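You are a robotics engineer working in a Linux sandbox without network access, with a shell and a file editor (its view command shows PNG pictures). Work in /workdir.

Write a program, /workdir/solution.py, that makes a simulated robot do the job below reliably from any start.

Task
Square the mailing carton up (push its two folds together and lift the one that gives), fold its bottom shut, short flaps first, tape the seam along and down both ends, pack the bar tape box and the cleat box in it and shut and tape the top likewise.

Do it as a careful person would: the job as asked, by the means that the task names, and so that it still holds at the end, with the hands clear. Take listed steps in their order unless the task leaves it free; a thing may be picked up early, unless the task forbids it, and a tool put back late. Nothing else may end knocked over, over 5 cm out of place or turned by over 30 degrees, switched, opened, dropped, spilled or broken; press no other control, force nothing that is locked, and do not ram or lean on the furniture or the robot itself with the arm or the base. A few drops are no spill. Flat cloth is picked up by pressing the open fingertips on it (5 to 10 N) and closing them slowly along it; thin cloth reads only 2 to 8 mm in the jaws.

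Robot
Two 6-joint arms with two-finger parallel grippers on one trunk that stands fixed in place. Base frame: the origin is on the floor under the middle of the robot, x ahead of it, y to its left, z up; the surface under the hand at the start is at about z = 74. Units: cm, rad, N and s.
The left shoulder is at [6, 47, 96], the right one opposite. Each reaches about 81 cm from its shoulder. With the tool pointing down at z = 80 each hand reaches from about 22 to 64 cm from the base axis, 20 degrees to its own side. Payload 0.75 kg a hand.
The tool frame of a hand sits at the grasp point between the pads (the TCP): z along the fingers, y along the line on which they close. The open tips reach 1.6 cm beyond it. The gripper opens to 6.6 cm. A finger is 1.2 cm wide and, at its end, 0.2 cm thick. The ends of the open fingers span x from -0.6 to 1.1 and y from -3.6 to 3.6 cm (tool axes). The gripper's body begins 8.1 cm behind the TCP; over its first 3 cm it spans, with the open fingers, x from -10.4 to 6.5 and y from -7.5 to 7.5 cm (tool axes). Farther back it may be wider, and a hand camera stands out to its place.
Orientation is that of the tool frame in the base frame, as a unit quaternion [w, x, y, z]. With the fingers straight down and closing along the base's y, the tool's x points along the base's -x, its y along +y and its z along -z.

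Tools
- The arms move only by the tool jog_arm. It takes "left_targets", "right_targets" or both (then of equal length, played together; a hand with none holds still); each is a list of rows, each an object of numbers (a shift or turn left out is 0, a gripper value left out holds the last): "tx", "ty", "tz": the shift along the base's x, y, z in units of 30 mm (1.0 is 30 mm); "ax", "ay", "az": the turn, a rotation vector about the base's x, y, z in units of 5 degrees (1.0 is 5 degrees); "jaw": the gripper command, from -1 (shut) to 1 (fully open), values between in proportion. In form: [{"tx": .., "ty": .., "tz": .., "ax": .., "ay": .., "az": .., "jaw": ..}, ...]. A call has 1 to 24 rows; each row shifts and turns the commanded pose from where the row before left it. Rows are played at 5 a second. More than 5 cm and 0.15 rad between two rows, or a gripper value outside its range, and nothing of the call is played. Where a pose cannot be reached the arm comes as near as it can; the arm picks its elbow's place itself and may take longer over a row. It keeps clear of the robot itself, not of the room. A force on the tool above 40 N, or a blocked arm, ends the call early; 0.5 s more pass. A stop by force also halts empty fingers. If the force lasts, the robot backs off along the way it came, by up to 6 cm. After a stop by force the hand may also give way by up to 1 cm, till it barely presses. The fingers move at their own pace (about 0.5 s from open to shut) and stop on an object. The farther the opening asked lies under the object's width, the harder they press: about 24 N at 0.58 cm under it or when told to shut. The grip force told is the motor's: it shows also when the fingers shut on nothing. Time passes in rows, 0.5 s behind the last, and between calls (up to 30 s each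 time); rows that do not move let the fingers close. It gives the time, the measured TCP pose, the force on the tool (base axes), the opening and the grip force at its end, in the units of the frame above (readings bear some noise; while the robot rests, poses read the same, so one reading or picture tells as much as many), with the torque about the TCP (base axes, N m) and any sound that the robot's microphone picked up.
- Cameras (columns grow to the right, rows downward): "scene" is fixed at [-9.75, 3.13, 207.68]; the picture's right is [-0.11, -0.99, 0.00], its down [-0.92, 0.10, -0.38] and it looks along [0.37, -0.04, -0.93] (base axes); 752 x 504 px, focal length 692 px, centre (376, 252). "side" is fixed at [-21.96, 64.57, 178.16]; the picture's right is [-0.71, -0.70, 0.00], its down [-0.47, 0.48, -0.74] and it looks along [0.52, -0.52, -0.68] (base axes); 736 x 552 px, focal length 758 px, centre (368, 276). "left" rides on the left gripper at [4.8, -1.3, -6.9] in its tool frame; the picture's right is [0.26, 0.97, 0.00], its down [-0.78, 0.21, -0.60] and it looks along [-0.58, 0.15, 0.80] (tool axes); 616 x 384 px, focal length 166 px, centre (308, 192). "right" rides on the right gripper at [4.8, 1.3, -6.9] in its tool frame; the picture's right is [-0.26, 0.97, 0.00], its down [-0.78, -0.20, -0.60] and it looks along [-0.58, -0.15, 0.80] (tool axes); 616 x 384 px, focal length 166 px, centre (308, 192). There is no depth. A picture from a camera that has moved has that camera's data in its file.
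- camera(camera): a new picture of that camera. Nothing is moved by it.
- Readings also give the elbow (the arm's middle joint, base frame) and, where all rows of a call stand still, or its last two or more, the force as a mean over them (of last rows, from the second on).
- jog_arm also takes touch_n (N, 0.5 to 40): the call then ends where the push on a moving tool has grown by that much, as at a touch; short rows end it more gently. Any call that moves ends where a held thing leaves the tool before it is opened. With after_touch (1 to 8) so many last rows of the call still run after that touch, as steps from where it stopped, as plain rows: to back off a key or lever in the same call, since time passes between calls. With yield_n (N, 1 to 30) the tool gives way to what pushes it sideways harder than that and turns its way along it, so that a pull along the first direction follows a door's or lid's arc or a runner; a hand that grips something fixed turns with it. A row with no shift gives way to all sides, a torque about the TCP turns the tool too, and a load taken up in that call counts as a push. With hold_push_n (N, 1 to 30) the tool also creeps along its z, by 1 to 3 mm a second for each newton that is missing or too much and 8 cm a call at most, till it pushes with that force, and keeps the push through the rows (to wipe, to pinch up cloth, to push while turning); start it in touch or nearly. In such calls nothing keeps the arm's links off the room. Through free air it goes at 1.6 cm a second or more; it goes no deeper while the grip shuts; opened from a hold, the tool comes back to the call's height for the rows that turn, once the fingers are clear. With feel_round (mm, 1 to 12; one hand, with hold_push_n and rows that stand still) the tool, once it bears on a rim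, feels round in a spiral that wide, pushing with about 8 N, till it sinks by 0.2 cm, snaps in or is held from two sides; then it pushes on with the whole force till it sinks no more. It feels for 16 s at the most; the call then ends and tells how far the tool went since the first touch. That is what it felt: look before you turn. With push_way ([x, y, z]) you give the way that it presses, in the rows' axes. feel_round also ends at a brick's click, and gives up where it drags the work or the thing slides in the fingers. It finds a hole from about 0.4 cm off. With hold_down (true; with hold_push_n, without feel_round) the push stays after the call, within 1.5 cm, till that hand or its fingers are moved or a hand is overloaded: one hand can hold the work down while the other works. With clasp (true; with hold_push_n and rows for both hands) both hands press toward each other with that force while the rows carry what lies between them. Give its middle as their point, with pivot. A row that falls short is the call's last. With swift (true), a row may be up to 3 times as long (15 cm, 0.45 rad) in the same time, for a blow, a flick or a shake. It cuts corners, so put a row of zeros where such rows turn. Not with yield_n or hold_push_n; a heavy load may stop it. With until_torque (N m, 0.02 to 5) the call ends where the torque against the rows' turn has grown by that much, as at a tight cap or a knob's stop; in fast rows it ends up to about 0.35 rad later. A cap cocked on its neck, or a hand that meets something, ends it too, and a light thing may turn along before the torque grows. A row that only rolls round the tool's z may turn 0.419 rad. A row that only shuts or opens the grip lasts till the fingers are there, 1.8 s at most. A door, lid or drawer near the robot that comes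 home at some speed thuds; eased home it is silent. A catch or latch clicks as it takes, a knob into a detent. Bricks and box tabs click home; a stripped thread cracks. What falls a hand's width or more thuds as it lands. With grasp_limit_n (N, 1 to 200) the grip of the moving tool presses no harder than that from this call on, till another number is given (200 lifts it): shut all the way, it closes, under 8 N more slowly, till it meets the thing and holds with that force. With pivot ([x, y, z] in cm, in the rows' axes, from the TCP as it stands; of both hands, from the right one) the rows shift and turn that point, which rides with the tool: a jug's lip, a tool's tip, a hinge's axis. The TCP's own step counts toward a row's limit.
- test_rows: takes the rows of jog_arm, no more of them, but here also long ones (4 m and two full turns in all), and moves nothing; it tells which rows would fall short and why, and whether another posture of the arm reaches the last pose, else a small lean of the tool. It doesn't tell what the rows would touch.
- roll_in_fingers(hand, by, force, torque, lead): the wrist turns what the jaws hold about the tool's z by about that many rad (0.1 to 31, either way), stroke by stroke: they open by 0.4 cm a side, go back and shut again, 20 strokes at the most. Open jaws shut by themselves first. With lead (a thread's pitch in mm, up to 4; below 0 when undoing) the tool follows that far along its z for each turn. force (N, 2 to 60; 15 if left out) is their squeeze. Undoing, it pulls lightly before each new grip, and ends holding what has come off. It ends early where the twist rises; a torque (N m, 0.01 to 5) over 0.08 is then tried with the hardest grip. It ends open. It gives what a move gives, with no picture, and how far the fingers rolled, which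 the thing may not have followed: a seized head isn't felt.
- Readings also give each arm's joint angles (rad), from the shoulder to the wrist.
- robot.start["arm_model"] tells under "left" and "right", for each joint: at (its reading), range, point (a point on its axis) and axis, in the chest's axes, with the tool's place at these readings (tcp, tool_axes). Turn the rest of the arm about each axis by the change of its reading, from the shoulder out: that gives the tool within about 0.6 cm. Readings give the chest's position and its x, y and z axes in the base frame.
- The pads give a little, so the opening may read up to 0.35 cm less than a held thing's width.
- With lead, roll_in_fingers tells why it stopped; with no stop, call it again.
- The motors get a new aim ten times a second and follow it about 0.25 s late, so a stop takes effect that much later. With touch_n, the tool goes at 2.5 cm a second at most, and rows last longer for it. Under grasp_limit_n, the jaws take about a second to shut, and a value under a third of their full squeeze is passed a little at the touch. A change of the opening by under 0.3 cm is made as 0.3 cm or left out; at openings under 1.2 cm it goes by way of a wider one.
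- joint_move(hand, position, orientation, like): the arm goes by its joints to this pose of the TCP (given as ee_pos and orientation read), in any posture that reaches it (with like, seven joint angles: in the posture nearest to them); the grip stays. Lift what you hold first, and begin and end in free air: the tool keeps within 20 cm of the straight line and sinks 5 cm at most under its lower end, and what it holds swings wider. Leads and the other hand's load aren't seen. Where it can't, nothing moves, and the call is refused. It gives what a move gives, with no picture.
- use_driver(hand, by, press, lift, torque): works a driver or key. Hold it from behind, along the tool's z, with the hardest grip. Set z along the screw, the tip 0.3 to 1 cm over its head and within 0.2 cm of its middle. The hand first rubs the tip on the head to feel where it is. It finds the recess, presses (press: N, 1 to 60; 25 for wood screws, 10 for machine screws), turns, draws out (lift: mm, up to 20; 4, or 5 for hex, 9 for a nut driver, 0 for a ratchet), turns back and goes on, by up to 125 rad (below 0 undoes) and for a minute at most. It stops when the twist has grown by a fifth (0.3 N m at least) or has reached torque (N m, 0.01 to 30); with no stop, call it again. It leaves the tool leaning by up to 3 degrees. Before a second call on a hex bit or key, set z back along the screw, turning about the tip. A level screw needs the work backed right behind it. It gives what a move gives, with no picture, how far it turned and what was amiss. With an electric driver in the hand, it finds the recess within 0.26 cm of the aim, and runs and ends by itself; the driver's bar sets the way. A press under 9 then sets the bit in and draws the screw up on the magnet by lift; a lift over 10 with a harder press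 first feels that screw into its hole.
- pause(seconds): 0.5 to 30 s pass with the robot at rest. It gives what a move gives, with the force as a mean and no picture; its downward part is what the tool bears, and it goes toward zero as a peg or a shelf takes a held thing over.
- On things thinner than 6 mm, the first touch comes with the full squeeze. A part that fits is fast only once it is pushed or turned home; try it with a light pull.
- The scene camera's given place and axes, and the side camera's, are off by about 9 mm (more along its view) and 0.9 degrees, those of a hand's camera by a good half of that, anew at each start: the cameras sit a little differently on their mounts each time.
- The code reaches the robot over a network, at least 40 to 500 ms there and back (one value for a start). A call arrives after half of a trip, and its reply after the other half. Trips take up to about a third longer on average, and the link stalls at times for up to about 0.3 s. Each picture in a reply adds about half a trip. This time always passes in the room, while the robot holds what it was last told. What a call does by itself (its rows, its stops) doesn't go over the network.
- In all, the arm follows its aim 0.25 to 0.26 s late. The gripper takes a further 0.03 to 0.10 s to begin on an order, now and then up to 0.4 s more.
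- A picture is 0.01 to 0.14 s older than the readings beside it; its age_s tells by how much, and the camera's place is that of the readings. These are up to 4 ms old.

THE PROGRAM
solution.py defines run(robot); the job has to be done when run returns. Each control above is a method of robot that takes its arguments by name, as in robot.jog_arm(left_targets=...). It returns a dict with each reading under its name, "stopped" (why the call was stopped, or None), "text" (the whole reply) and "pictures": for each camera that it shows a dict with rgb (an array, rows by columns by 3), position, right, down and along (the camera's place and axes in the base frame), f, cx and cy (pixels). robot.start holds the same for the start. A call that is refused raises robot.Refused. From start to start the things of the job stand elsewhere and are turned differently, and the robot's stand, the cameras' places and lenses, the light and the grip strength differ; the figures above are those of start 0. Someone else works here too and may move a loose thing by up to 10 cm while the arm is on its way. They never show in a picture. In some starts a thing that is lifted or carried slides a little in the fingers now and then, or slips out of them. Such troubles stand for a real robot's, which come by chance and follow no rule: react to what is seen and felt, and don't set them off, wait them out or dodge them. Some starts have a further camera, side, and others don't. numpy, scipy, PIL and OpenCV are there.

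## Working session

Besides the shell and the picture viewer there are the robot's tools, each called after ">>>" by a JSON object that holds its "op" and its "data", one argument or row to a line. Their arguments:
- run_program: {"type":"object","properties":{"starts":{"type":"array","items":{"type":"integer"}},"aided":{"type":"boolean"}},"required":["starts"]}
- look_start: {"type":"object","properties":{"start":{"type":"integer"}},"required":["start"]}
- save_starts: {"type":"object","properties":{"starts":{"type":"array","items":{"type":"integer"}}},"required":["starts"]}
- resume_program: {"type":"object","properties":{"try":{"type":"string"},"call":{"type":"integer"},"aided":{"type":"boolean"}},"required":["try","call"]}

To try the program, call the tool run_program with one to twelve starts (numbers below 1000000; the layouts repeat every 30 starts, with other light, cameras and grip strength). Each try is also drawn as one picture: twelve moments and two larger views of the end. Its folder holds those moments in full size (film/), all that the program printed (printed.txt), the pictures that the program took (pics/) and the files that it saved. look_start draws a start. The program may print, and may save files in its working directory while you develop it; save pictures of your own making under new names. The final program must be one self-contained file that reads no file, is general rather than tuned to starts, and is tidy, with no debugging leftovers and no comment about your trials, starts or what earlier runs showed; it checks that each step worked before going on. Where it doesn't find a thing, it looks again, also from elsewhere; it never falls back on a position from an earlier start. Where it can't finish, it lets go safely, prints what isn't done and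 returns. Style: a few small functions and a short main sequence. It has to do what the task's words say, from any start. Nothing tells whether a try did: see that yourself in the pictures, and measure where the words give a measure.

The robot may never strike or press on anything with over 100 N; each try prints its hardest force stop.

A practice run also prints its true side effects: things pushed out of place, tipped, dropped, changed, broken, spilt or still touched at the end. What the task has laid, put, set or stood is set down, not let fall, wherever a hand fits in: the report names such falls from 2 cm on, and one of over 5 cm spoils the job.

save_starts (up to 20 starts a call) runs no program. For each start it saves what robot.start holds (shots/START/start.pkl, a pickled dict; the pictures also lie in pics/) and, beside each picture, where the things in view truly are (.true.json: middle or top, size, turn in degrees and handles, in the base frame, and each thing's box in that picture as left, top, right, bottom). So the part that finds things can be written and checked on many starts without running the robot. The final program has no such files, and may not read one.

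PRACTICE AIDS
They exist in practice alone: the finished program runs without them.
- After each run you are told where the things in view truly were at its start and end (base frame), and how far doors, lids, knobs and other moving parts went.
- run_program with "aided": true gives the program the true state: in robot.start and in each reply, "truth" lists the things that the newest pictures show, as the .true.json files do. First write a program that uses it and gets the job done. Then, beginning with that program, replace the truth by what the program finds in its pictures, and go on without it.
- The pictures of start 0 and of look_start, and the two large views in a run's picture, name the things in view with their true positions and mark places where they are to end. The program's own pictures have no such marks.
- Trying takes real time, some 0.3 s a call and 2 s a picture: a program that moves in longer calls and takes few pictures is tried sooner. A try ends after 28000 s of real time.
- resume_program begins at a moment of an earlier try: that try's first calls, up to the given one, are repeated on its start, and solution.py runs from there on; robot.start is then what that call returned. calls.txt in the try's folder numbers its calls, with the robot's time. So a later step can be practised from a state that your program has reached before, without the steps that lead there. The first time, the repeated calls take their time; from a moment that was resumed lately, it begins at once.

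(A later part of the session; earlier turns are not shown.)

```bash
cd /workdir && sed -n 900,1385p solution.py
```

```text
        rig.move(1.5, left=holding(place, 2))
        rig.move(0.5, left=holding(place, -0.3))
        rig.grip("left", OPEN)
        self.held = None
        rig.shift("left", 9 * Z)
        self.things[name] = self.eye.thing("left", name, place, 10)

    def clear_table(self):
        """Takes the boxes out of the way of the work."""
        for name, place in self.parking.items():
            if not (self.things[name] and self.things[name].near(place, 3)):
                holding = self.take_box(name)
                self.rig.fly(left=holding(place, 7))
                self.set_down(name, holding)
        self.rig.stand_back(["left"])

    # ---- squaring the carton up

    def slide_flat(self, goal):
        """Shifts the flat carton under the right hand's fingertips."""
        R = pointing(45, 0)
        start, end = (tips(Spot(spot.x, spot.y, self.carton.yaw).at(2.5, 0, 1.0), R, OPEN)
                      for spot in (self.carton, goal))
        self.approach(right=start.by(5 * Z))
        drag = 1.5 * (end.p - start.p) / np.linalg.norm(end.p - start.p) - 7 * Z
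        self.rig.move(1.2, right=[start, start._replace(push=-7 * Z), end._replace(push=drag), end.by(4 * Z)])
        self.carton = goal._replace(yaw=self.carton.yaw)
        self.rig.stand_back(["right"])

    def turn_flat(self, goal):
        """Turns the flat carton under a fingertip of each hand."""
        angle = np.clip(goal.yaw - self.carton.yaw, -42, 42)

        def aim(side, share, lift=0.0, push=0):
            heading = 90 + angle * (share - 0.5)
            middle = self.carton.towards(goal, share).at(z=1.0 + lift)
            R = turn(Z, angle * (share - 0.5)) @ pointing(-90 * side, 5)
            return tips(middle + 10 * side * vec(cos(heading), sin(heading), 0), R, SHUT, -push * Z)

        self.approach(**both(lambda side: aim(side, 0, 5)))
        self.rig.move(1.0, **both(lambda side: [aim(side, 0)] + [aim(side, s, push=6) for s in (0, 0.33, 0.67, 1)]
                                  + [aim(side, 1, 4)]))
        self.carton = goal._replace(yaw=self.carton.yaw + angle)
        self.rig.stand_back()

    def lay_flat_straight(self):
        turning_place, place = Spot(39, -4, -90), Spot(max(44.5, self.eye.front + 15.5), -9, -90)
        for _ in range(10):
            self.carton = self.see(self.eye.flat)
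            askew, turnable = abs(self.carton.yaw + 90), self.carton.near(turning_place, 3)
            if self.carton.near(place, 1.5, 7):
                return
            if turnable and askew > 3:
                self.turn_flat(turning_place)
            else:
                self.slide_flat(place if askew < 6.5 else turning_place)
        raise Trouble("the flat carton does not come to its place")

    def loosen(self, front):
        """Holds the lower layer down by its longer flap and lifts the right fold off its dead point."""
        rig = self.rig
        pin_axes, wedge_axes = pointing(front.yaw + 90, 48, 90), pointing(front.yaw + 180, 55, 90)

        def pin(y, z):
            return tips(front.at(-3.5, y, z), pin_axes, OPEN, y=-3.5 * np.sign(pin_axes[2, 1]))

        def wedge(x, z):
            return tips(front.at(x, -10.8, z), wedge_axes, OPEN, y=-3.5 * np.sign(wedge_axes[2, 1]))

        self.approach(left=[pin(-12, 14), pin(-13.6, 3.5)], right=[wedge(26, 14), wedge(26, 3.5)])
        rig.move(1.0, left=pin(-13.6, 1.8), right=wedge(26, 1.8))
        table = rig.touch("left", -Z, 3.5)[2]
        wedge_height = (rig.touch("right", -Z, 3.5) - wedge(26, 0).p)[2]
        rig.fly(0.8, left=pin(-13.6, 2), right=wedge(26, wedge_height + 1))
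        for y in (-13.4, -13.2, -13, -12.7, -12.4, -12, -11.6, -11.2):
            aim = pin(y, 0)
            aim.p[2] = rig.left.aim.p[2] + 0.7 * (table + 0.65 - rig.left.pose.p[2])
            rig.move(0.4, left=aim)
        lightly = rig.left.aim
        rig.shift("left", front.way(0, 0.3, -1.2), 0.4)
        require(0.12 < rig.left.pose.p[2] - table < 0.7, "the finger is not on the lower flap")
        lift = (25, 0.1), (22.6, 0.1), (22.1, 1.2), (21.1, 5.2), (20.1, 7.0)
        rig.move(0.7, right=[wedge(x, z + wedge_height) for x, z in lift])
        rig.wait(2)
        rig.move(1.0, right=[wedge(21.5, 3.5), wedge(27, 3)])
        rig.move(0.8, left=[lightly.by(0.3 * Z), lightly.by(front.way(0, -2.5, 0.6))])
        rig.fly(left=[rig.left.aim.by(3 * Z), pin(-13, 14)], right=wedge(28, 10))

    def push_folds(self, front, start):
        """Pushes the folds together and lifts the right one, on past square, as the corners spring back."""
        rig, found, front = self.rig, front, front._replace(y=min(front.y - 1, -7))

        def stop(angle, push=4):
            """The left fingers at the foot of the left wall; they duck as it leans over them."""
            z, tilt = np.interp(angle, (80, 104), (0, 2.3)), np.interp(angle, (55, 104), (42, 67))
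            return tips(front.at(z * cos(angle) / sin(angle) - LENGTH / 2 - 0.3, 0, z),
                        pointing(front.yaw, tilt), OPEN, front.way(push), x=0.6)

        def fold(angle, push=4, out=0.0):
            """The right fingers with their sides on the right fold, leaning as the right wall does."""
            tilt = np.interp(angle, (55, 70, 100, 130), (12, 8, -17, -8))
            drop = np.interp(angle, (30, 60, 100, 135), (2.5, 2.2, 2.5, 3.0))
            x = LENGTH / 2 + 0.2 + out + WIDTH * cos(angle) - drop * np.tan(np.radians(min(tilt, 90 - angle)))
            return tips(front.at(x, 0, max(1.5, WIDTH * sin(angle) - drop)),
                        pointing(front.yaw + 180, tilt), OPEN, front.way(-push), x=-0.6)

        behind = stop(start, 0).by(vec(0, found.y - front.y + 2, 0))
        self.approach(left=[behind.by(6 * Z), behind.by(2.5 * Z)], right=fold(start, 0, 3).by(9 * Z))
        table = (rig.touch("left", -Z, 4) - behind.p) * Z
        rig.fly(0.8, left=behind.by(table + 0.8 * Z))
        rig.move(0.7, left=[behind.by(table + 0.1 * Z), stop(start, 1).by(table + 0.1 * Z)])
        rig.move(1.0, right=[fold(start, 0, 3), fold(start, 0)])
        angles = np.linspace(start, 133, 12)
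        rig.move(0.7, left=[stop(angle).by(table - 0.2 * Z) for angle in angles], right=list(map(fold, angles)))
        rig.wait(3)
        rig.move(1.0, left=[stop(110, 0).by(table + front.way(-out, 0, up)) for out, up in ((2, 0), (5, 1), (6, 4))],
                 right=[fold(105, 0, 1).by(Z), fold(90, 0, 3).by(4 * Z), fold(90, 0, 5).by(8 * Z)])

    def square_up(self):
        """Seen from above, a loosened carton is much like a flat one, so the push follows in any case."""
        for _ in range(4):
            self.carton, angle = self.see(self.eye.lying)
            if angle > 68:      # from above, the last 15 degrees hardly show
                return
            if angle < 20:
                self.carton = self.carton.moved(WIDTH / 2)
                self.lay_flat_straight()
                self.loosen(self.carton.moved(-WIDTH / 2))
                self.rig.stand_back()
                self.carton, angle = self.see(self.eye.lying)
            self.push_folds(self.carton, max(angle, 12))
            self.rig.stand_back()
        raise Trouble("the carton does not get square")

    def stand_up(self):
        """Takes the lying carton by a bottom flap and stands it on its top flaps."""
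        rig, (lowest, angle) = self.rig, self.see(self.eye.lying)
        lying = lowest.moved(WIDTH * cos(angle))
        heading = np.interp(lying.x, (42, 44.5), (34, 24))
        R, point = pointing(heading, 90, -90), lying.at(3, -10.7, WIDTH + 0.4)
        self.approach(right=[Aim(vec(28, -22, 100), pointing(heading, 55, -90), OPEN), Aim(point - 4.5 * R[:, 2], R)])
        rig.move(1.5, right=Aim(point, R))
        require(rig.grip("right", SHUT) > 0.1, "the flap is not in the hand")
        goal = Spot(40, min(lying.y, -7.5), lying.yaw)
        edge, middle = lying.at(0, DEPTH / 2 + LONG_FLAP), lying.at(z=WIDTH / 2 + 0.2)
        path = []
        for angle in range(10, 91, 10):
            tip = turn(lying.way(-1), angle)
            height = (tip @ (middle - edge))[2] + np.interp(angle, (40, 90), (0.6, 2))
            path.append(Aim(lying.towards(goal, angle / 90).at(z=height) + tip @ (point - middle), tip @ R))
        rig.move(2.0, right=path)
        rig.shift("right", -2 * Z, 0.7)
        rig.grip("right", 3.3)
        rig.shift("right", 4.5 * Z - 3 * Y)
        rig.stand_back(["right"])
        self.carton, self.end, self.flaps = goal._replace(yaw=goal.yaw + 180), "bottom", "open"
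        self.locate()

    # ---- shutting an end

    def swing(self, goal):
        """Carries the carton to a place by one of its upright long flaps."""
        rig = self.rig

        def aim(spot, lift):
            return Aim(spot.at(-4, WIDTH / 2, RIM[self.end] + 5.5 + lift), pointing(spot.yaw, 10, 180))

        for _ in range(4):
            self.locate()
            if self.carton.near(goal, 2.5, 7):
                return
            self.approach(right=aim(self.carton, 5)._replace(jaws=4.5))
            rig.move(1.5, right=aim(self.carton, 0))
            require(rig.grip("right", SHUT) > 0.1, "the flap is not in the hand")
            start, self.carton = self.carton, goal
            rig.move(1.5, right=[aim(start.towards(goal, share), 1.5) for share in np.linspace(0, 1, 7)])
            rig.move(0.7, right=aim(goal, 0))
            rig.grip("right", 3.3)
            rig.shift("right", 5 * Z)
            rig.stand_back(["right"])
        raise Trouble("the carton does not come to its place")

    def fold_short_flaps(self):
        """Folds both short flaps in at once and pinches them far past level, so that they stay level."""
        rig = self.rig

        def way(*points, jaws=OPEN):
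            def aims(side):
                R = turn(self.carton.way(0, 1), 8 * side) @ pointing(self.carton.yaw - 90, 15)
                return [tips(self.carton.at(side * (LENGTH / 2 - inward), -2.5, RIM[self.end] + z), R, jaws)
                        for inward, z in points]
            return both(aims)

        self.swing(Spot(40, -6 if self.end == "bottom" else -1.5, 90))
        self.approach(**way((-6, 10)))
        rig.move(1.0, **way((-6, 4.8), (-1.5, 4.6), (0.8, 3), (1, 0), (1, -3.4)))
        self.flaps = "long"
        with suppress(Slipped):
            rig.move(rest=3, limit=200, **way((0.5, -3.4), jaws=1.7))
        rig.wait(3)
        rig.move(rest=2, **way((1, -3.4)))
        rig.move(2.0, **way((1, 3), (0, 10)))
        rig.stand_back()
        self.locate()
        require(self.eye.covered(self.carton, self.end), "a short flap is not shut")

    def holding(self, x, y, z, down=0, inward=0):
        """The left hand's aim with its nearer fingertip over the carton."""
        R = pointing(-64, 52)
        return tips(self.carton.at(-x, -y, RIM[self.end] + 0.25 + z), R, OPEN, self.carton.way(0, inward, -down),
                    y=-3.3 * np.sign(R[0, 1]))

    def fold_long_flaps(self):
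        """Folds both long flaps in at once and leaves a left fingertip on each."""
        rig, left = self.rig, self.holding

        def right(x, y, z, down=0, inward=0):
            return tips(self.carton.at(-x, y, RIM[self.end] + 0.25 + z), pointing(self.carton.yaw - 100, 40), SHUT,
                        self.carton.way(0, -inward, -down))

        if self.flaps == "long":
            self.swing(Spot(max(38.5, self.eye.front + 7.5), -17.5, 176))
        else:
            self.flaps = "bent"
            self.locate()
        arc = [(WIDTH / 2 - 5 * sin(a) - 0.3 * cos(a), 5 * cos(a) - 0.3 * sin(a), 3.5 * sin(a), 3 * cos(a))
               for a in (20, 40, 58)]
        self.approach(left=[left(0, 15, 12), left(0, 10, 5)], right=[right(0, 11, 12), right(0, 10, 5)])
        self.flaps = "shut"
        rig.move(1.0, left=[left(0, *place) for place in arc], right=[right(0, *place) for place in arc])
        rig.move(1.0, right=[right(0, 3, 0.8, 4), right(0, 3.2, 0, 9)])
        rig.move(1.0, left=[left(-2.5, 1, 2.2, 2), left(-3.5, -2.2, 2, 2), left(-3.5, -2.2, 0, 20)])
        rig.move(right=[right(0, 3.4, 2), right(0, 5, 8)])
        require(rig.left.pose.p[2] - rig.left.aim.p[2] < 1.3, "the long flaps do not go down")
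        rig.stand_back(["right"])
        self.locate()

    # ---- the tape gun

    def grasp_gun(self, grasp):
        rig, left_at = self.rig, self.things[GUN]
        rig.move(1.2, right=self.reach_for(GUN, "right", grasp))
        require(1.7 < rig.grip("right", SHUT, limit=11) < 2.8, "the gun is not in the hand")
        gun, self.things[GUN] = self.things[GUN], None
        if left_at and not left_at.near(gun, 2.5):     # its user has given it a new place
            self.gun_home = Spot(*gun)
        return gun

    def take_gun(self):
        """Lifts the gun by its handle, so that it hangs nose down with the handle's end against the hand."""
        rig, gun = self.rig, self.grasp_gun(lambda gun: on_handle(gun, 0))
        rig.right.load, self.held, self.gun_grasp = GUN_WEIGHT, ("right", self.return_gun), gun_in_hand(*GUN_GRASP)
        raised = on_handle(gun, 45).by(2 * Z)
        seated = right_hand(raised.p, gun.yaw + 180, -30)
        rig.move(1.5, 4, rest=2, right=[on_handle(gun, angle) for angle in (15, 30, 45)] + [raised, seated])
        rig.grip("right", SHUT)
        rig.shift("right", 8 * Z)

    def return_gun(self):
        rig = self.rig
        with suppress(Slipped):
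            rig.shift("right", max(0, TABLE + RIM[self.end] + 22 - rig.right.aim.p[2]) * Z)
            rig.fly(2, 4.5, right=on_handle(self.gun_home, 45).by(6 * Z))
            rig.move(1.5, 4, right=on_handle(self.gun_home, 35))
            self.lower_gun(HANDLE[0], 18)
        self.let_go_of_gun()

    def lower_gun(self, along, *angles):
        """With its nose on the table, lets the gun swing down in a light grip to lie as it did."""
        self.rig.right.load, self.held = 0.0, None
        way = [on_handle(self.gun_home, angle, along) for angle in (*angles, -0.8)]
        self.rig.move(1.5, 4, rest=2, limit=11, right=way)

    def let_go_of_gun(self):
        self.rig.right.load, self.held = 0.0, None
        self.rig.grip("right", OPEN)
        self.rig.shift("right", 11 * Z)
        self.things[GUN] = self.eye.thing("right", GUN, self.gun_home, 12)

    def turn_gun_over(self, gun):
        """Hangs the gun up by its handle's end, where it can swing through the fingers, and turns it round."""
        rig, home = self.rig, self.gun_home
        raised, over = [on_handle(gun, angle, HANDLE_END, 1) for angle in (15, 30, 45)], on_handle(home, 60, HANDLE_END)
        rig.right.load = GUN_WEIGHT
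        rig.move(1.5, 4, right=raised + [right_hand(raised[-1].p + 12 * Z, gun.yaw, 0)])
        rig.grip("right", SHUT)
        rig.fly(2, 4.5, right=right_hand(over.p + 6 * Z, home.yaw + 180, 0))
        rig.move(1.5, 4, right=[right_hand(over.p + z * Z, home.yaw + 180, -45) for z in (6, 0)])
        self.lower_gun(HANDLE_END, 50, 35, 18)

    def drag_gun(self, gun):
        home = self.gun_home
        gun = gun._replace(yaw=home.yaw + wrap(gun.yaw - home.yaw))
        way = [on_handle(gun.towards(home, share), 4, facing=1) for share in np.linspace(0, 1, 5)]
        self.rig.grip("right", SHUT)
        self.rig.move(1.2, 4, right=way + [on_handle(home, 0, facing=1)])

    def straighten_gun(self):
        """Brings a gun that has slipped back to its place."""
        for _ in range(4):
            gun = self.things[GUN]
            if type(gun) is Spot and gun.near(self.gun_home, 3, 15):
                return self.rig.stand_back(["right"])
            gun = self.grasp_gun(lambda gun: on_handle(gun, 0, HANDLE[0] if type(gun) is Spot else HANDLE_END, 1))
            with suppress(Slipped):
                (self.drag_gun if type(gun) is Spot else self.turn_gun_over)(gun)
            self.let_go_of_gun()
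        raise Trouble("the gun is not back in its place")

    def rolling(self, x, z, pitch, down=0):
        """The right hand's aim with the roller x beyond the carton's middle and z above its lid."""
        along, across = self.carton.way(-1), self.carton.way(0, -1)
        gun = turn(along, 3) @ np.column_stack([cos(pitch) * Z + sin(pitch) * along,
                                                sin(pitch) * Z - cos(pitch) * along, -across])
        axes, origin = self.gun_grasp
        R = gun @ axes.T
        aside = np.interp(x, (-11, 8), (0.9, 0.1))      # pressing twists the wrist farther than it reads
        roller = self.carton.at(-x, aside, RIM[self.end] + 0.25 + z)
        return Aim(roller - R @ (origin + axes @ ROLLER), R, push=-down * Z)

    def roll(self, *points):
        """Takes the roller through the points, and steers against what has taken it off its way."""
        arm, (axes, origin) = self.rig.right, self.gun_grasp
        self.rig.move(1.0, 3.0, rest=2, right=[self.rolling(*point) for point in points])
        lag = arm.pose.p - arm.aim.p + (arm.pose.R - arm.aim.R) @ (origin + axes @ ROLLER)
        for way in [self.carton.way(0, 1)] + [Z] * (not arm.aim.push.any()):
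            arm.bias[:3] -= 0.7 * (lag @ way) * way

    def sight_roller(self):
        self.gun_grasp = self.eye.held_gun()
        self.carton = self.eye.under_gun(self.carton, self.end, self.gun_grasp)

    def press_on_wall(self, x, z, pitch):
        """Moves the roller in from x till it presses with about 5 N; tells the x aimed at."""
        arm, inward = self.rig.right, -np.sign(x)
        self.roll((x - 1.6 * inward, z, pitch))
        self.roll((x, z, pitch))
        free, lever = arm.torque, (arm.pose.p[2] - TABLE - RIM[self.end] - z) / 100
        for x in x + inward * np.arange(1.6, 10, 0.6):
            self.roll((x, z, pitch))
            lag = (arm.pose.p - arm.aim.p) @ self.carton.way(inward)
            if abs((arm.torque - free) @ self.carton.way(0, 1)) > 5.2 * lever or lag > 1.5:
                return x
        raise Trouble("the roller does not meet the end wall")

    def roll_lid(self, *stops):
        """Rolls along the seam, and keeps the pressure by following the lid's height as it is felt."""
        arm, z = self.rig.right, 1.2
        for x in stops:
            self.roll((x, z, 163, 12))
            z += np.clip(arm.pose.p[2] - arm.aim.p[2], -1, 1)

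    def lay_strip(self):
        """Tapes up the far end, along the seam and down the near end, where the blade cuts the strip off."""
        rig = self.rig
        rig.fly(2, 4.5, right=[self.rolling(13, 5, 163).by(-18 * Y), self.rolling(14.5, 3, 163)])
        self.sight_roller()
        self.roll((14.7, 0, 168))
        x = self.press_on_wall(13.1, -4.6, 175)
        self.roll((x, -3, 175))
        self.roll((x, -1, 175))
        self.roll((12, 2.4, 168), (8.5, 2.4, 165))
        self.roll_lid(8, 5)
        rig.move(1.5, left=[self.holding(-3.5, -2.2, 2), self.holding(-1, 5, 2), self.holding(-1, 5, 0, 20)])
        self.sight_roller()
        self.roll_lid(2, -2, -6, -14)
        self.roll((-14.5, 0, 145), (-15.3, -1.5, 120))
        self.sight_roller()
        x = self.press_on_wall(-13.3, -1.8, 120)
        self.roll((x, -3.4, 120))
        self.roll((-10, -5.5, 140), (-12, -5.5, 155), (-18, -3, 155), (-18, 5, 160))

    def tape_on_top(self):
        self.locate()
        return self.eye.taped("scene", self.carton, [((x - 1, x + 1), [RIM[self.end] + 0.2]) for x in range(-8, 9, 4)])

    def check_tape(self):
        require(self.tape_on_top(), "the seam is not taped all along")
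        rig, rim, carton = self.rig, RIM[self.end], self.carton
        for side, aim in ((1, Aim(carton.at(12, -2, rim + 6), pointing(10, 40, 15))),
                          (-1, Aim(carton.at(-15, 0, rim + 5), pointing(90, 45, -135)))):
            rig.fly(right=[aim.by(5 * Z), aim])
            taped = self.eye.taped("right", carton, [([side * OUTSIDE[0]], (rim - 2.6, rim - 1.4))])
            rig.shift("right", 5 * Z)
            require(taped, "the tape does not go down an end")
        rig.stand_back(["right"])

    def shut_and_tape(self):
        self.straighten_gun()
        self.fold_long_flaps()
        self.take_gun()
        self.lay_strip()
        self.return_gun()
        self.rig.stand_back()
        self.check_tape()

    # ---- turning over and packing

    def roll_over(self):
        """Clasps the carton between the hands' fingertips and rolls it over."""
        rig, start = self.rig, Spot(self.carton.x, max(self.carton.y, -15), wrap(self.carton.yaw, 180))
        aside = start.y - self.carton.y
        goal, middle = Spot(40, -8, 0), (RIM["bottom"] + 0.25) / 2

        def way(*points):
            def aim(side, share, lift, gap, push=0):
                spot = start.towards(goal, share)
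                R = turn(Z, spot.yaw) @ turn(X, 3 * side) @ turn(Y, 270 - 180 * share) @ pointing(-90 * side, 90)
                point = spot.at(0, side * (WIDTH / 2 + 0.2 + gap), middle + lift)
                return tips(point, R, 2.0, spot.way(0, -side * push))
            return both(lambda side: [aim(side, *point) for point in points])

        self.approach(left=way((0, 14, 8), (0, 3, 3))["left"],
                      right=way((0, 14, 8 + aside), (0, 3, 3 + aside))["right"])
        rig.move(0.8, **way((0, 0.4, 1.5), (0, 0.4, 0), (0, 0.4, 0, 7)))
        rig.move(1.5, **way(*[(share, 6, 0, 7) for share in np.linspace(0, 1, 13)]))
        rig.move(0.8, **way((1, 0.2, 0, 7), (1, 0.2, 0), (1, 1, 3)))
        rig.move(**way((1, 14, 8)))
        rig.stand_back()
        self.carton = goal._replace(yaw=180)

    def turn_over(self):
        if self.tape_on_top():
            self.roll_over()
            require(not self.tape_on_top(), "the carton has not turned over")
        self.end, self.flaps = "top", "open"

    def holds(self, name):
        self.rig.fly(left=Aim(self.carton.at(z=23) + vec(-2, 2, 0), pointing(-55, 22), OPEN))
        packed = self.eye.packed(name, self.carton)
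        self.rig.stand_back(["left"])
        return packed

    def pack_box(self, name, entry, aside, roll):
        """Takes a box in lengthwise, turns it across and sets it down; the hand leans to get near an end."""
        self.swing(Spot(40, 0, 90))
        if not self.things[name] and self.holds(name):
            return
        rig, (length, width, _) = self.rig, BOXES[name]
        lengthwise = self.carton._replace(yaw=self.carton.yaw - 180)
        across = lengthwise._replace(yaw=lengthwise.yaw + 90).moved((WIDTH - length) / 2 - 1)
        inside, place, floor = across.moved(0, entry), across.moved(0, aside), 2 * BOARD + width / 2 * abs(sin(roll))
        holding = self.take_box(name, 25, 3.3)
        self.approach(left=[rig.left.aim.by(12 * Z), holding(lengthwise, 19.5)])
        rig.move(1.5, left=[holding(lengthwise.towards(across, share), 15) for share in (0, 0.25, 0.5, 0.75, 1)]
                 + [holding(inside, 6), holding(inside, floor + 1.7, roll / 2), holding(place, floor + 1.7, roll)])
        rig.move(0.5, left=holding(place, floor - 0.2, roll))
        rig.grip("left", OPEN)
        self.held = None
        rig.move(1.5, left=[holding(place, 4.5, roll), holding(across, 8), holding(across, 19.5)])
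        require(self.holds(name), f"the {name} is not in the carton")


def steps(job):
    return [("find the things", job.survey),
            ("move the boxes aside", job.clear_table),
            ("square the carton up", job.square_up),
            ("stand it on end", job.stand_up),
            ("fold the bottom's short flaps", job.fold_short_flaps),
            ("shut and tape the bottom", job.shut_and_tape),
            ("lay the gun straight", job.straighten_gun),
            ("turn the carton over", job.turn_over),
            ("pack the cleat box", lambda: job.pack_box("cleat box", -2, -4.9, -18)),
            ("pack the bar tape box", lambda: job.pack_box("bar tape box", 1.5, 0.5, 0)),
            ("fold the top's short flaps", job.fold_short_flaps),
            ("shut and tape the top", job.shut_and_tape),
            ("put the gun back straight", job.straighten_gun)]


def attempt(job, name, step, tries=6):
    for _ in range(tries):
        try:
            step()
            return True
        except Trouble as trouble:
            print(f"{name}: {trouble}")
            job.recover()
    return False


def run(robot):
    job = Job(robot)
    todo = steps(job)
    while todo and attempt(job, *todo[0]):
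        todo.pop(0)
    print("Not done: " + "; ".join(name for name, _ in todo) if todo else "Done.")
```

>>> {"op": "run_program", "data": {
  "starts": [3001,3002,3003,3004,3005,3006,3007,3008,3009,3010]
}}

```text
start 3001: the program ran to its end; ended at 1006 s after 420 calls; force stops 0; side effects: none; picture: runs/132_start3001/film.png
truly, at the start (base frame, cm): mailing carton middle [45.1, -15.7, 74.2], turned -55.0 degrees; bar tape box middle [57.0, 7.0, 76.5], turned -90.0 degrees; mailing carton inside top [41.4, -18.3, 81.3], turned -55.0 degrees; cleat box middle [42.5, 4.6, 75.5], turned -46.0 degrees; mailing carton left bottom flap middle [36.6, -18.0, 74.8], turned to 0.0 degrees (shut 90.0, open 0.0); mailing carton front bottom flap middle [38.0, -20.7, 74.2], turned to 0.0 degrees (shut 90.0, open 0.0); mailing carton back bottom flap middle [46.1, -32.2, 75.1], turned to 0.0 degrees (shut 90.0, open 0.0); mailing carton left wall middle [43.3, -13.3, 74.8], turned to 2.0 degrees (shut 90.0, open 0.0); mailing carton back wall middle [53.2, -27.2, 75.1], turned to 178.0 degrees (shut 90.0, open 0.0); mailing carton left top flap middle [50.1, -8.5, 74.8], turned to 0.0 degrees (shut 90.0, open 0.0); mailing carton front top flap middle [52.1, -10.8, 74.2], turned to 0.0 degrees (shut 90.0, open 0.0); mailing carton back top flap middle [60.2, -22.2, 75.1], turned to 0.0 degrees (shut 90.0, open 0.0)
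truly, at the end (base frame, cm): mailing carton middle [37.8, -25.3, 79.2], turned 173.0 degrees; bar tape box middle [37.7, -18.0, 77.0], turned 81.0 degrees; mailing carton inside top [38.7, -18.2, 74.8], turned 173.0 degrees; cleat box middle [43.0, -16.7, 76.2], turned 80.0 degrees; mailing carton front top flap middle [38.3, -21.8, 84.3], turned to 90.3 degrees (shut 90.0, open 0.0); mailing carton right top flap middle [31.9, -17.2, 83.8], turned to 91.7 degrees (shut 90.0, open 0.0); mailing carton left top flap middle [45.0, -19.1, 83.9], turned to 90.7 degrees (shut 90.0, open 0.0); mailing carton back top flap middle [38.7, -14.5, 84.3], turned to 90.4 degrees (shut 90.0, open 0.0); mailing carton right wall middle [28.4, -16.8, 79.2], turned to 87.8 degrees (shut 90.0, open 0.0); mailing carton front bottom flap middle [38.3, -21.8, 74.2], turned to 90.0 degrees (shut 90.0, open 0.0); mailing carton right bottom flap middle [31.9, -17.2, 74.5], turned to 89.7 degrees (shut 90.0, open 0.0); mailing carton left wall middle [48.6, -19.4, 79.2], turned to 87.8 degrees (shut 90.0, open 0.0); mailing carton left bottom flap middle [45.0, -19.1, 74.5], turned to 89.7 degrees (shut 90.0, open 0.0); mailing carton back wall middle [39.1, -11.0, 79.2], turned to 92.2 degrees (shut 90.0, open 0.0); red tape gun middle [54.2, -53.5, 76.9], turned 15.0 degrees; mailing carton back bottom flap middle [38.7, -14.5, 74.2], turned to 90.0 degrees (shut 90.0, open 0.0)
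truly, parts that move: mailing carton left bottom flap turns from 90 (shut) to 0 (open) degrees: 0 at the start, 0 to 155.2 on the way, 89.7 at the end; mailing carton front bottom flap turns from 90 (shut) to 0 (open) degrees: 0 at the start, -1.8 to 90.6 on the way, 90 at the end; mailing carton back bottom flap turns from 90 (shut) to 0 (open) degrees: 0 at the start, -1.7 to 90.4 on the way, 90 at the end; mailing carton left wall turns from 90 (shut) to 0 (open) degrees: 2 at the start, 2 to 135 on the way, 87.8 at the end; mailing carton back wall turns from 90 (shut) to 0 (open) degrees: 178 at the start, 45 to 178 on the way, 92.2 at the end; mailing carton left top flap turns from 90 (shut) to 0 (open) degrees: 0 at the start, 0 to 149.7 on the way, 90.7 at the end; mailing carton front top flap turns from 90 (shut) to 0 (open) degrees: 0 at the start, -6.6 to 90.5 on the way, 90.3 at the end; mailing carton back top flap turns from 90 (shut) to 0 (open) degrees: 0 at the start, -1.6 to 90.4 on the way, 90.4 at the end
Done.

start 3002: the program ran to its end; ended at 1136 s after 433 calls; force stops 0; side effects: none; picture: runs/132_start3002/film.png
truly, at the start (base frame, cm): mailing carton middle [48.8, -20.3, 74.2], turned -132.0 degrees; bar tape box middle [52.0, 12.0, 76.5], turned -90.0 degrees; mailing carton inside top [45.5, -17.3, 81.3], turned -132.0 degrees; cleat box middle [43.0, 13.3, 75.5], turned -97.0 degrees; mailing carton back bottom flap middle [33.1, -24.9, 75.1], turned to 0.0 degrees (shut 90.0, open 0.0); mailing carton back wall middle [39.5, -30.7, 75.1], turned to 178.0 degrees (shut 90.0, open 0.0); mailing carton right bottom flap middle [31.4, -27.4, 74.4], turned to -0.0 degrees (shut 90.0, open 0.0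); mailing carton front bottom flap middle [42.4, -14.5, 74.2], turned to 0.0 degrees (shut 90.0, open 0.0); mailing carton back top flap middle [45.9, -36.4, 75.1], turned to 0.0 degrees (shut 90.0, open 0.0); mailing carton left bottom flap middle [44.7, -12.5, 74.8], turned to 0.0 degrees (shut 90.0, open 0.0); mailing carton left wall middle [50.9, -18.0, 74.8], turned to 2.0 degrees (shut 90.0, open 0.0); mailing carton front top flap middle [55.3, -26.0, 74.2], turned to 0.0 degrees (shut 90.0, open 0.0); mailing carton left top flap middle [57.0, -23.5, 74.8], turned to 0.0 degrees (shut 90.0, open 0.0)
truly, at the end (base frame, cm): mailing carton middle [37.5, -25.0, 79.2], turned 174.0 degrees; bar tape box middle [37.1, -16.8, 77.1], turned 83.0 degrees; mailing carton inside top [38.3, -17.9, 74.8], turned 174.0 degrees; cleat box middle [42.3, -16.4, 76.2], turned 83.0 degrees; mailing carton front top flap middle [37.9, -21.5, 84.3], turned to 90.3 degrees (shut 90.0, open 0.0); mailing carton right top flap middle [31.4, -17.0, 83.9], turned to 90.8 degrees (shut 90.0, open 0.0); mailing carton left top flap middle [44.5, -18.7, 83.9], turned to 90.4 degrees (shut 90.0, open 0.0); mailing carton back top flap middle [38.0, -14.2, 84.3], turned to 90.4 degrees (shut 90.0, open 0.0); mailing carton right wall middle [27.8, -16.7, 79.2], turned to 87.3 degrees (shut 90.0, open 0.0); mailing carton front bottom flap middle [37.9, -21.5, 74.2], turned to 90.0 degrees (shut 90.0, open 0.0); mailing carton right bottom flap middle [31.4, -17.0, 74.5], turned to 89.7 degrees (shut 90.0, open 0.0); red tape gun middle [47.7, -57.7, 76.9], turned 25.0 degrees; mailing carton left wall middle [48.1, -18.9, 79.2], turned to 87.3 degrees (shut 90.0, open 0.0); mailing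 carton left bottom flap middle [44.5, -18.7, 74.5], turned to 89.7 degrees (shut 90.0, open 0.0); mailing carton back wall middle [38.4, -10.7, 79.2], turned to 92.7 degrees (shut 90.0, open 0.0); mailing carton back bottom flap middle [38.0, -14.2, 74.2], turned to 90.0 degrees (shut 90.0, open 0.0)
truly, parts that move: mailing carton back bottom flap turns from 90 (shut) to 0 (open) degrees: 0 at the start, -1.4 to 90.4 on the way, 90 at the end; mailing carton back wall turns from 90 (shut) to 0 (open) degrees: 178 at the start, 45 to 178 on the way, 92.7 at the end; mailing carton right bottom flap turns from 90 (shut) to 0 (open) degrees: -0 at the start, -0 to 156.7 on the way, 89.7 at the end; mailing carton front bottom flap turns from 90 (shut) to 0 (open) degrees: 0 at the start, -1.8 to 90.5 on the way, 90 at the end; mailing carton back top flap turns from 90 (shut) to 0 (open) degrees: 0 at the start, -1.2 to 90.4 on the way, 90.4 at the end; mailing carton left bottom flap turns from 90 (shut) to 0 (open) degrees: 0 at the start, 0 to 153.8 on the way, 89.7 at the end; mailing carton left wall turns from 90 (shut) to 0 (open) degrees: 2 at the start, 2 to 135 on the way, 87.3 at the end; mailing carton front top flap turns from 90 (shut) to 0 (open) degrees: 0 at the start, -7 to 90.4 on the way, 90.3 at the end
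move the boxes aside: the bar tape box is not in the hand
Done.

start 3003: the program ran to its end; ended at 1004 s after 421 calls; force stops 0; side effects: none; picture: runs/132_start3003/film.png
truly, at the start (base frame, cm): mailing carton middle [45.3, -21.6, 74.2], turned -130.0 degrees; bar tape box middle [52.0, 12.0, 76.5], turned -90.0 degrees; mailing carton inside top [41.9, -18.8, 81.3], turned -130.0 degrees; cleat box middle [41.1, 14.0, 75.5], turned 94.0 degrees; mailing carton back top flap middle [43.0, -37.9, 75.1], turned to 0.0 degrees (shut 90.0, open 0.0); red tape gun middle [48.0, -49.9, 76.9], turned 16.0 degrees; mailing carton back wall middle [36.4, -32.4, 75.1], turned to 178.0 degrees (shut 90.0, open 0.0); mailing carton front top flap middle [51.9, -27.1, 74.2], turned to 0.0 degrees (shut 90.0, open 0.0); mailing carton left top flap middle [53.6, -24.5, 74.8], turned to 0.0 degrees (shut 90.0, open 0.0); mailing carton left wall middle [47.2, -19.3, 74.8], turned to 2.0 degrees (shut 90.0, open 0.0); mailing carton back bottom flap middle [29.7, -26.9, 75.1], turned to 0.0 degrees (shut 90.0, open 0.0); mailing carton right bottom flap middle [28.1, -29.4, 74.4], turned to -0.0 degrees (shut 90.0, open 0.0); mailing carton front bottom flap middle [38.6, -16.1, 74.2], turned to 0.0 degrees (shut 90.0, open 0.0); mailing carton left bottom flap middle [40.9, -14.0, 74.8], turned to 0.0 degrees (shut 90.0, open 0.0); derailleur leaflet middle [78.9, -43.0, 87.3], turned -90.0 degrees
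truly, at the end (base frame, cm): mailing carton middle [37.4, -25.2, 79.2], turned 176.0 degrees; bar tape box middle [36.9, -17.4, 77.0], turned 87.0 degrees; mailing carton inside top [37.8, -18.0, 74.8], turned 176.0 degrees; cleat box middle [42.1, -16.4, 76.2], turned -94.0 degrees; mailing carton front top flap middle [37.6, -21.6, 84.3], turned to 90.7 degrees (shut 90.0, open 0.0); mailing carton right top flap middle [31.1, -17.5, 83.4], turned to 97.7 degrees (shut 90.0, open 0.0); mailing carton left top flap middle [44.3, -18.5, 83.6], turned to 95.4 degrees (shut 90.0, open 0.0); mailing carton back top flap middle [37.9, -14.4, 84.3], turned to 90.8 degrees (shut 90.0, open 0.0); mailing carton right wall middle [27.6, -17.3, 79.2], turned to 89.1 degrees (shut 90.0, open 0.0); red tape gun middle [48.3, -50.1, 76.9], turned 17.0 degrees; mailing carton front bottom flap middle [37.6, -21.6, 74.2], turned to 90.0 degrees (shut 90.0, open 0.0); mailing carton right bottom flap middle [31.1, -17.5, 74.5], turned to 89.7 degrees (shut 90.0, open 0.0); mailing carton left wall middle [47.9, -18.7, 79.2], turned to 89.1 degrees (shut 90.0, open 0.0); mailing carton left bottom flap middle [44.3, -18.5, 74.5], turned to 89.7 degrees (shut 90.0, open 0.0); mailing carton back wall middle [38.1, -10.8, 79.2], turned to 90.9 degrees (shut 90.0, open 0.0); mailing carton back bottom flap middle [37.9, -14.4, 74.2], turned to 90.0 degrees (shut 90.0, open 0.0)
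truly, parts that move: mailing carton back top flap turns from 90 (shut) to 0 (open) degrees: 0 at the start, -1.9 to 90.8 on the way, 90.8 at the end; mailing carton back wall turns from 90 (shut) to 0 (open) degrees: 178 at the start, 45 to 178 on the way, 90.9 at the end; mailing carton front top flap turns from 90 (shut) to 0 (open) degrees: 0 at the start, -6.8 to 91 on the way, 90.7 at the end; mailing carton left top flap turns from 90 (shut) to 0 (open) degrees: 0 at the start, 0 to 149.4 on the way, 95.4 at the end; mailing carton left wall turns from 90 (shut) to 0 (open) degrees: 2 at the start, 2 to 135 on the way, 89.1 at the end; mailing carton back bottom flap turns from 90 (shut) to 0 (open) degrees: 0 at the start, -1.8 to 90.8 on the way, 90 at the end; mailing carton right bottom flap turns from 90 (shut) to 0 (open) degrees: -0 at the start, -0 to 154.2 on the way, 89.7 at the end; mailing carton front bottom flap turns from 90 (shut) to 0 (open) degrees: 0 at the start, -2.3 to 91 on the way, 90 at the end
Done.

start 3004: the program ran to its end; ended at 1159 s after 504 calls; force stops 0; side effects: none; picture: runs/132_start3004/film.png
truly, at the start (base frame, cm): mailing carton middle [39.1, -11.0, 74.2], turned -80.0 degrees; bar tape box middle [52.0, 12.0, 76.5], turned -90.0 degrees; mailing carton inside top [34.8, -11.8, 81.3], turned -80.0 degrees; cleat box middle [39.2, 14.9, 75.5], turned 95.0 degrees; mailing carton back bottom flap middle [33.1, -26.3, 75.1], turned to 0.0 degrees (shut 90.0, open 0.0); mailing carton back wall middle [41.6, -24.8, 75.1], turned to 178.0 degrees (shut 90.0, open 0.0); mailing carton front bottom flap middle [30.6, -12.5, 74.2], turned to 0.0 degrees (shut 90.0, open 0.0); mailing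 carton left bottom flap middle [30.5, -9.5, 74.8], turned to 0.0 degrees (shut 90.0, open 0.0); mailing carton left wall middle [38.6, -8.0, 74.8], turned to 2.0 degrees (shut 90.0, open 0.0); mailing carton back top flap middle [50.1, -23.3, 75.1], turned to 0.0 degrees (shut 90.0, open 0.0); mailing carton front top flap middle [47.6, -9.5, 74.2], turned to 0.0 degrees (shut 90.0, open 0.0); mailing carton left top flap middle [46.7, -6.6, 74.8], turned to 0.0 degrees (shut 90.0, open 0.0); red tape gun middle [47.8, -50.4, 76.9], turned 17.0 degrees; carton leaflet middle [73.7, 8.0, 87.3], turned -99.0 degrees
truly, at the end (base frame, cm): mailing carton middle [38.5, -24.7, 79.2], turned 174.0 degrees; bar tape box middle [38.3, -16.8, 77.0], turned 85.0 degrees; mailing carton inside top [39.2, -17.6, 74.8], turned 174.0 degrees; cleat box middle [43.5, -16.2, 76.2], turned -93.0 degrees; mailing carton front top flap middle [38.8, -21.2, 84.3], turned to 90.3 degrees (shut 90.0, open 0.0); mailing carton right top flap middle [32.4, -16.8, 83.7], turned to 92.8 degrees (shut 90.0, open 0.0); mailing carton left top flap middle [45.6, -18.3, 83.8], turned to 91.4 degrees (shut 90.0, open 0.0); mailing carton right wall middle [28.9, -16.5, 79.2], turned to 88.5 degrees (shut 90.0, open 0.0); mailing carton back top flap middle [39.2, -14.0, 84.3], turned to 90.5 degrees (shut 90.0, open 0.0); red tape gun middle [48.1, -50.2, 76.9], turned 16.0 degrees; mailing carton front bottom flap middle [38.8, -21.2, 74.2], turned to 90.0 degrees (shut 90.0, open 0.0); mailing carton right bottom flap middle [32.4, -16.8, 74.5], turned to 89.7 degrees (shut 90.0, open 0.0); mailing carton left wall middle [49.2, -18.6, 79.2], turned to 88.5 degrees (shut 90.0, open 0.0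); mailing carton left bottom flap middle [45.6, -18.3, 74.5], turned to 89.7 degrees (shut 90.0, open 0.0); mailing carton back wall middle [39.6, -10.4, 79.2], turned to 91.5 degrees (shut 90.0, open 0.0); mailing carton back bottom flap middle [39.2, -14.0, 74.2], turned to 90.0 degrees (shut 90.0, open 0.0)
truly, parts that move: mailing carton back bottom flap turns from 90 (shut) to 0 (open) degrees: 0 at the start, -1.6 to 90.6 on the way, 90 at the end; mailing carton back wall turns from 90 (shut) to 0 (open) degrees: 178 at the start, 45 to 178 on the way, 91.5 at the end; mailing carton front bottom flap turns from 90 (shut) to 0 (open) degrees: 0 at the start, -2 to 90.6 on the way, 90 at the end; mailing carton left bottom flap turns from 90 (shut) to 0 (open) degrees: 0 at the start, 0 to 155.6 on the way, 89.7 at the end; mailing carton left wall turns from 90 (shut) to 0 (open) degrees: 2 at the start, 2 to 135 on the way, 88.5 at the end; mailing carton back top flap turns from 90 (shut) to 0 (open) degrees: 0 at the start, -1.2 to 90.5 on the way, 90.5 at the end; mailing carton front top flap turns from 90 (shut) to 0 (open) degrees: 0 at the start, -6.6 to 90.7 on the way, 90.3 at the end; mailing carton left top flap turns from 90 (shut) to 0 (open) degrees: 0 at the start, 0 to 149.7 on the way, 91.4 at the end
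shut and tape the top: the tape does not go down an end
Done.

start 3005: the program ran to its end; ended at 1090 s after 417 calls; force stops 0; side effects: none; picture: runs/132_start3005/film.png
truly, at the start (base frame, cm): bar tape box middle [52.0, 12.0, 76.5], turned -90.0 degrees; mailing carton inside top [43.6, -11.0, 81.3], turned -92.0 degrees; cleat box middle [43.2, 13.7, 75.5], turned -81.0 degrees; mailing carton front bottom flap middle [39.5, -10.8, 74.2], turned to 0.0 degrees (shut 90.0, open 0.0); mailing carton left bottom flap middle [40.0, -7.8, 74.8], turned to 0.0 degrees (shut 90.0, open 0.0); mailing carton back bottom flap middle [38.9, -24.8, 75.1], turned to 0.0 degrees (shut 90.0, open 0.0); mailing carton right bottom flap middle [39.2, -27.8, 74.4], turned to -0.0 degrees (shut 90.0, open 0.0); mailing carton left wall middle [48.2, -8.1, 74.8], turned to 2.0 degrees (shut 90.0, open 0.0); mailing carton back wall middle [47.5, -25.1, 75.1], turned to 178.0 degrees (shut 90.0, open 0.0); mailing carton right wall middle [47.4, -28.1, 74.4], turned to 2.0 degrees (shut 90.0, open 0.0); mailing carton left top flap middle [56.5, -8.5, 74.8], turned to 0.0 degrees (shut 90.0, open 0.0); mailing carton front top flap middle [56.7, -11.5, 74.2], turned to 0.0 degrees (shut 90.0, open 0.0); mailing carton back top flap middle [56.1, -25.5, 75.1], turned to 0.0 degrees (shut 90.0, open 0.0); mailing carton right top flap middle [55.6, -28.5, 74.4], turned to -0.0 degrees (shut 90.0, open 0.0); carton leaflet middle [73.5, 5.3, 87.3], turned -85.0 degrees
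truly, at the end (base frame, cm): mailing carton middle [39.0, -25.2, 79.2], turned 173.0 degrees; bar tape box middle [38.9, -17.3, 77.0], turned 83.0 degrees; mailing carton inside top [39.8, -18.1, 74.8], turned 173.0 degrees; cleat box middle [44.2, -16.4, 76.2], turned 83.0 degrees; mailing carton front top flap middle [39.4, -21.7, 84.3], turned to 90.5 degrees (shut 90.0, open 0.0); mailing carton right top flap middle [33.1, -17.3, 83.6], turned to 95.0 degrees (shut 90.0, open 0.0); mailing carton left top flap middle [46.2, -18.9, 83.7], turned to 92.8 degrees (shut 90.0, open 0.0); mailing carton back top flap middle [39.9, -14.5, 84.3], turned to 90.6 degrees (shut 90.0, open 0.0); mailing carton right wall middle [29.5, -16.9, 79.2], turned to 88.7 degrees (shut 90.0, open 0.0); red tape gun middle [45.2, -57.1, 76.9], turned 20.0 degrees; mailing carton front bottom flap middle [39.4, -21.7, 74.2], turned to 90.0 degrees (shut 90.0, open 0.0); mailing carton right bottom flap middle [33.1, -17.3, 74.5], turned to 89.7 degrees (shut 90.0, open 0.0); mailing carton left wall middle [49.8, -19.2, 79.2], turned to 88.7 degrees (shut 90.0, open 0.0); mailing carton left bottom flap middle [46.2, -18.9, 74.5], turned to 89.7 degrees (shut 90.0, open 0.0); mailing carton back wall middle [40.3, -10.9, 79.2], turned to 91.3 degrees (shut 90.0, open 0.0); mailing carton back bottom flap middle [39.9, -14.5, 74.2], turned to 90.0 degrees (shut 90.0, open 0.0)
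truly, parts that move: mailing carton front bottom flap turns from 90 (shut) to 0 (open) degrees: 0 at the start, -2.3 to 90.9 on the way, 90 at the end; mailing carton left bottom flap turns from 90 (shut) to 0 (open) degrees: 0 at the start, 0 to 154.9 on the way, 89.7 at the end; mailing carton back bottom flap turns from 90 (shut) to 0 (open) degrees: 0 at the start, -2 to 90.7 on the way, 90 at the end; mailing carton right bottom flap turns from 90 (shut) to 0 (open) degrees: -0 at the start, -0 to 156.9 on the way, 89.7 at the end; mailing carton left wall turns from 90 (shut) to 0 (open) degrees: 2 at the start, 2 to 135 on the way, 88.7 at the end; mailing carton back wall turns from 90 (shut) to 0 (open) degrees: 178 at the start, 45 to 178 on the way, 91.3 at the end; mailing carton right wall turns from 90 (shut) to 0 (open) degrees: 2 at the start, 2 to 135 on the way, 88.7 at the end; mailing carton left top flap turns from 90 (shut) to 0 (open) degrees: 0 at the start, 0 to 149.6 on the way, 92.8 at the end
Done.

start 3006: the program ran to its end; ended at 822 s after 376 calls; force stops 0; side effects: cleat box was let fall 2 cm into its place; picture: runs/132_start3006/film.png
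truly, at the start (base frame, cm): mailing carton middle [45.0, -13.0, 74.2], turned -90.0 degrees; bar tape box middle [52.0, 12.0, 76.5], turned -90.0 degrees; mailing carton inside top [40.5, -13.0, 81.3], turned -90.0 degrees; cleat box middle [38.5, 6.8, 75.5], turned 5.0 degrees; mailing carton back bottom flap middle [36.4, -27.0, 75.1], turned to 0.0 degrees (shut 90.0, open 0.0); mailing carton back wall middle [45.0, -27.0, 75.1], turned to 178.0 degrees (shut 90.0, open 0.0); mailing carton front bottom flap middle [36.4, -13.0, 74.2], turned to 0.0 degrees (shut 90.0, open 0.0); mailing carton left bottom flap middle [36.8, -10.0, 74.8], turned to 0.0 degrees (shut 90.0, open 0.0); mailing carton back top flap middle [53.6, -27.0, 75.1], turned to 0.0 degrees (shut 90.0, open 0.0); mailing carton left wall middle [45.0, -10.0, 74.8], turned to 2.0 degrees (shut 90.0, open 0.0); mailing carton front top flap middle [53.6, -13.0, 74.2], turned to 0.0 degrees (shut 90.0, open 0.0); mailing carton left top flap middle [53.2, -10.0, 74.8], turned to 0.0 degrees (shut 90.0, open 0.0); red tape gun middle [46.0, -53.0, 76.9], turned 10.0 degrees
truly, at the end (base frame, cm): mailing carton middle [33.4, -2.8, 79.2], turned 92.0 degrees; bar tape box middle [51.7, 27.9, 76.5], turned -91.0 degrees; mailing carton inside top [40.6, -2.6, 74.8], turned 92.0 degrees; cleat box middle [39.9, 14.5, 75.5], turned 153.0 degrees; mailing carton left top flap middle [41.0, -12.7, 87.5], turned to -0.0 degrees (shut 90.0, open 0.0); red tape gun middle [46.5, -53.1, 76.9], turned 10.0 degrees; mailing carton right top flap middle [40.3, 7.6, 87.5], turned to 1.3 degrees (shut 90.0, open 0.0); mailing carton left wall middle [41.0, -12.7, 79.2], turned to 89.1 degrees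 (shut 90.0, open 0.0); mailing carton front top flap middle [33.4, -2.8, 87.9], turned to -0.4 degrees (shut 90.0, open 0.0); mailing carton right wall middle [40.3, 7.7, 79.2], turned to 89.1 degrees (shut 90.0, open 0.0); mailing carton left bottom flap middle [40.8, -9.1, 74.8], turned to 94.3 degrees (shut 90.0, open 0.0); mailing carton back top flap middle [47.7, -2.1, 87.9], turned to 0.8 degrees (shut 90.0, open 0.0)
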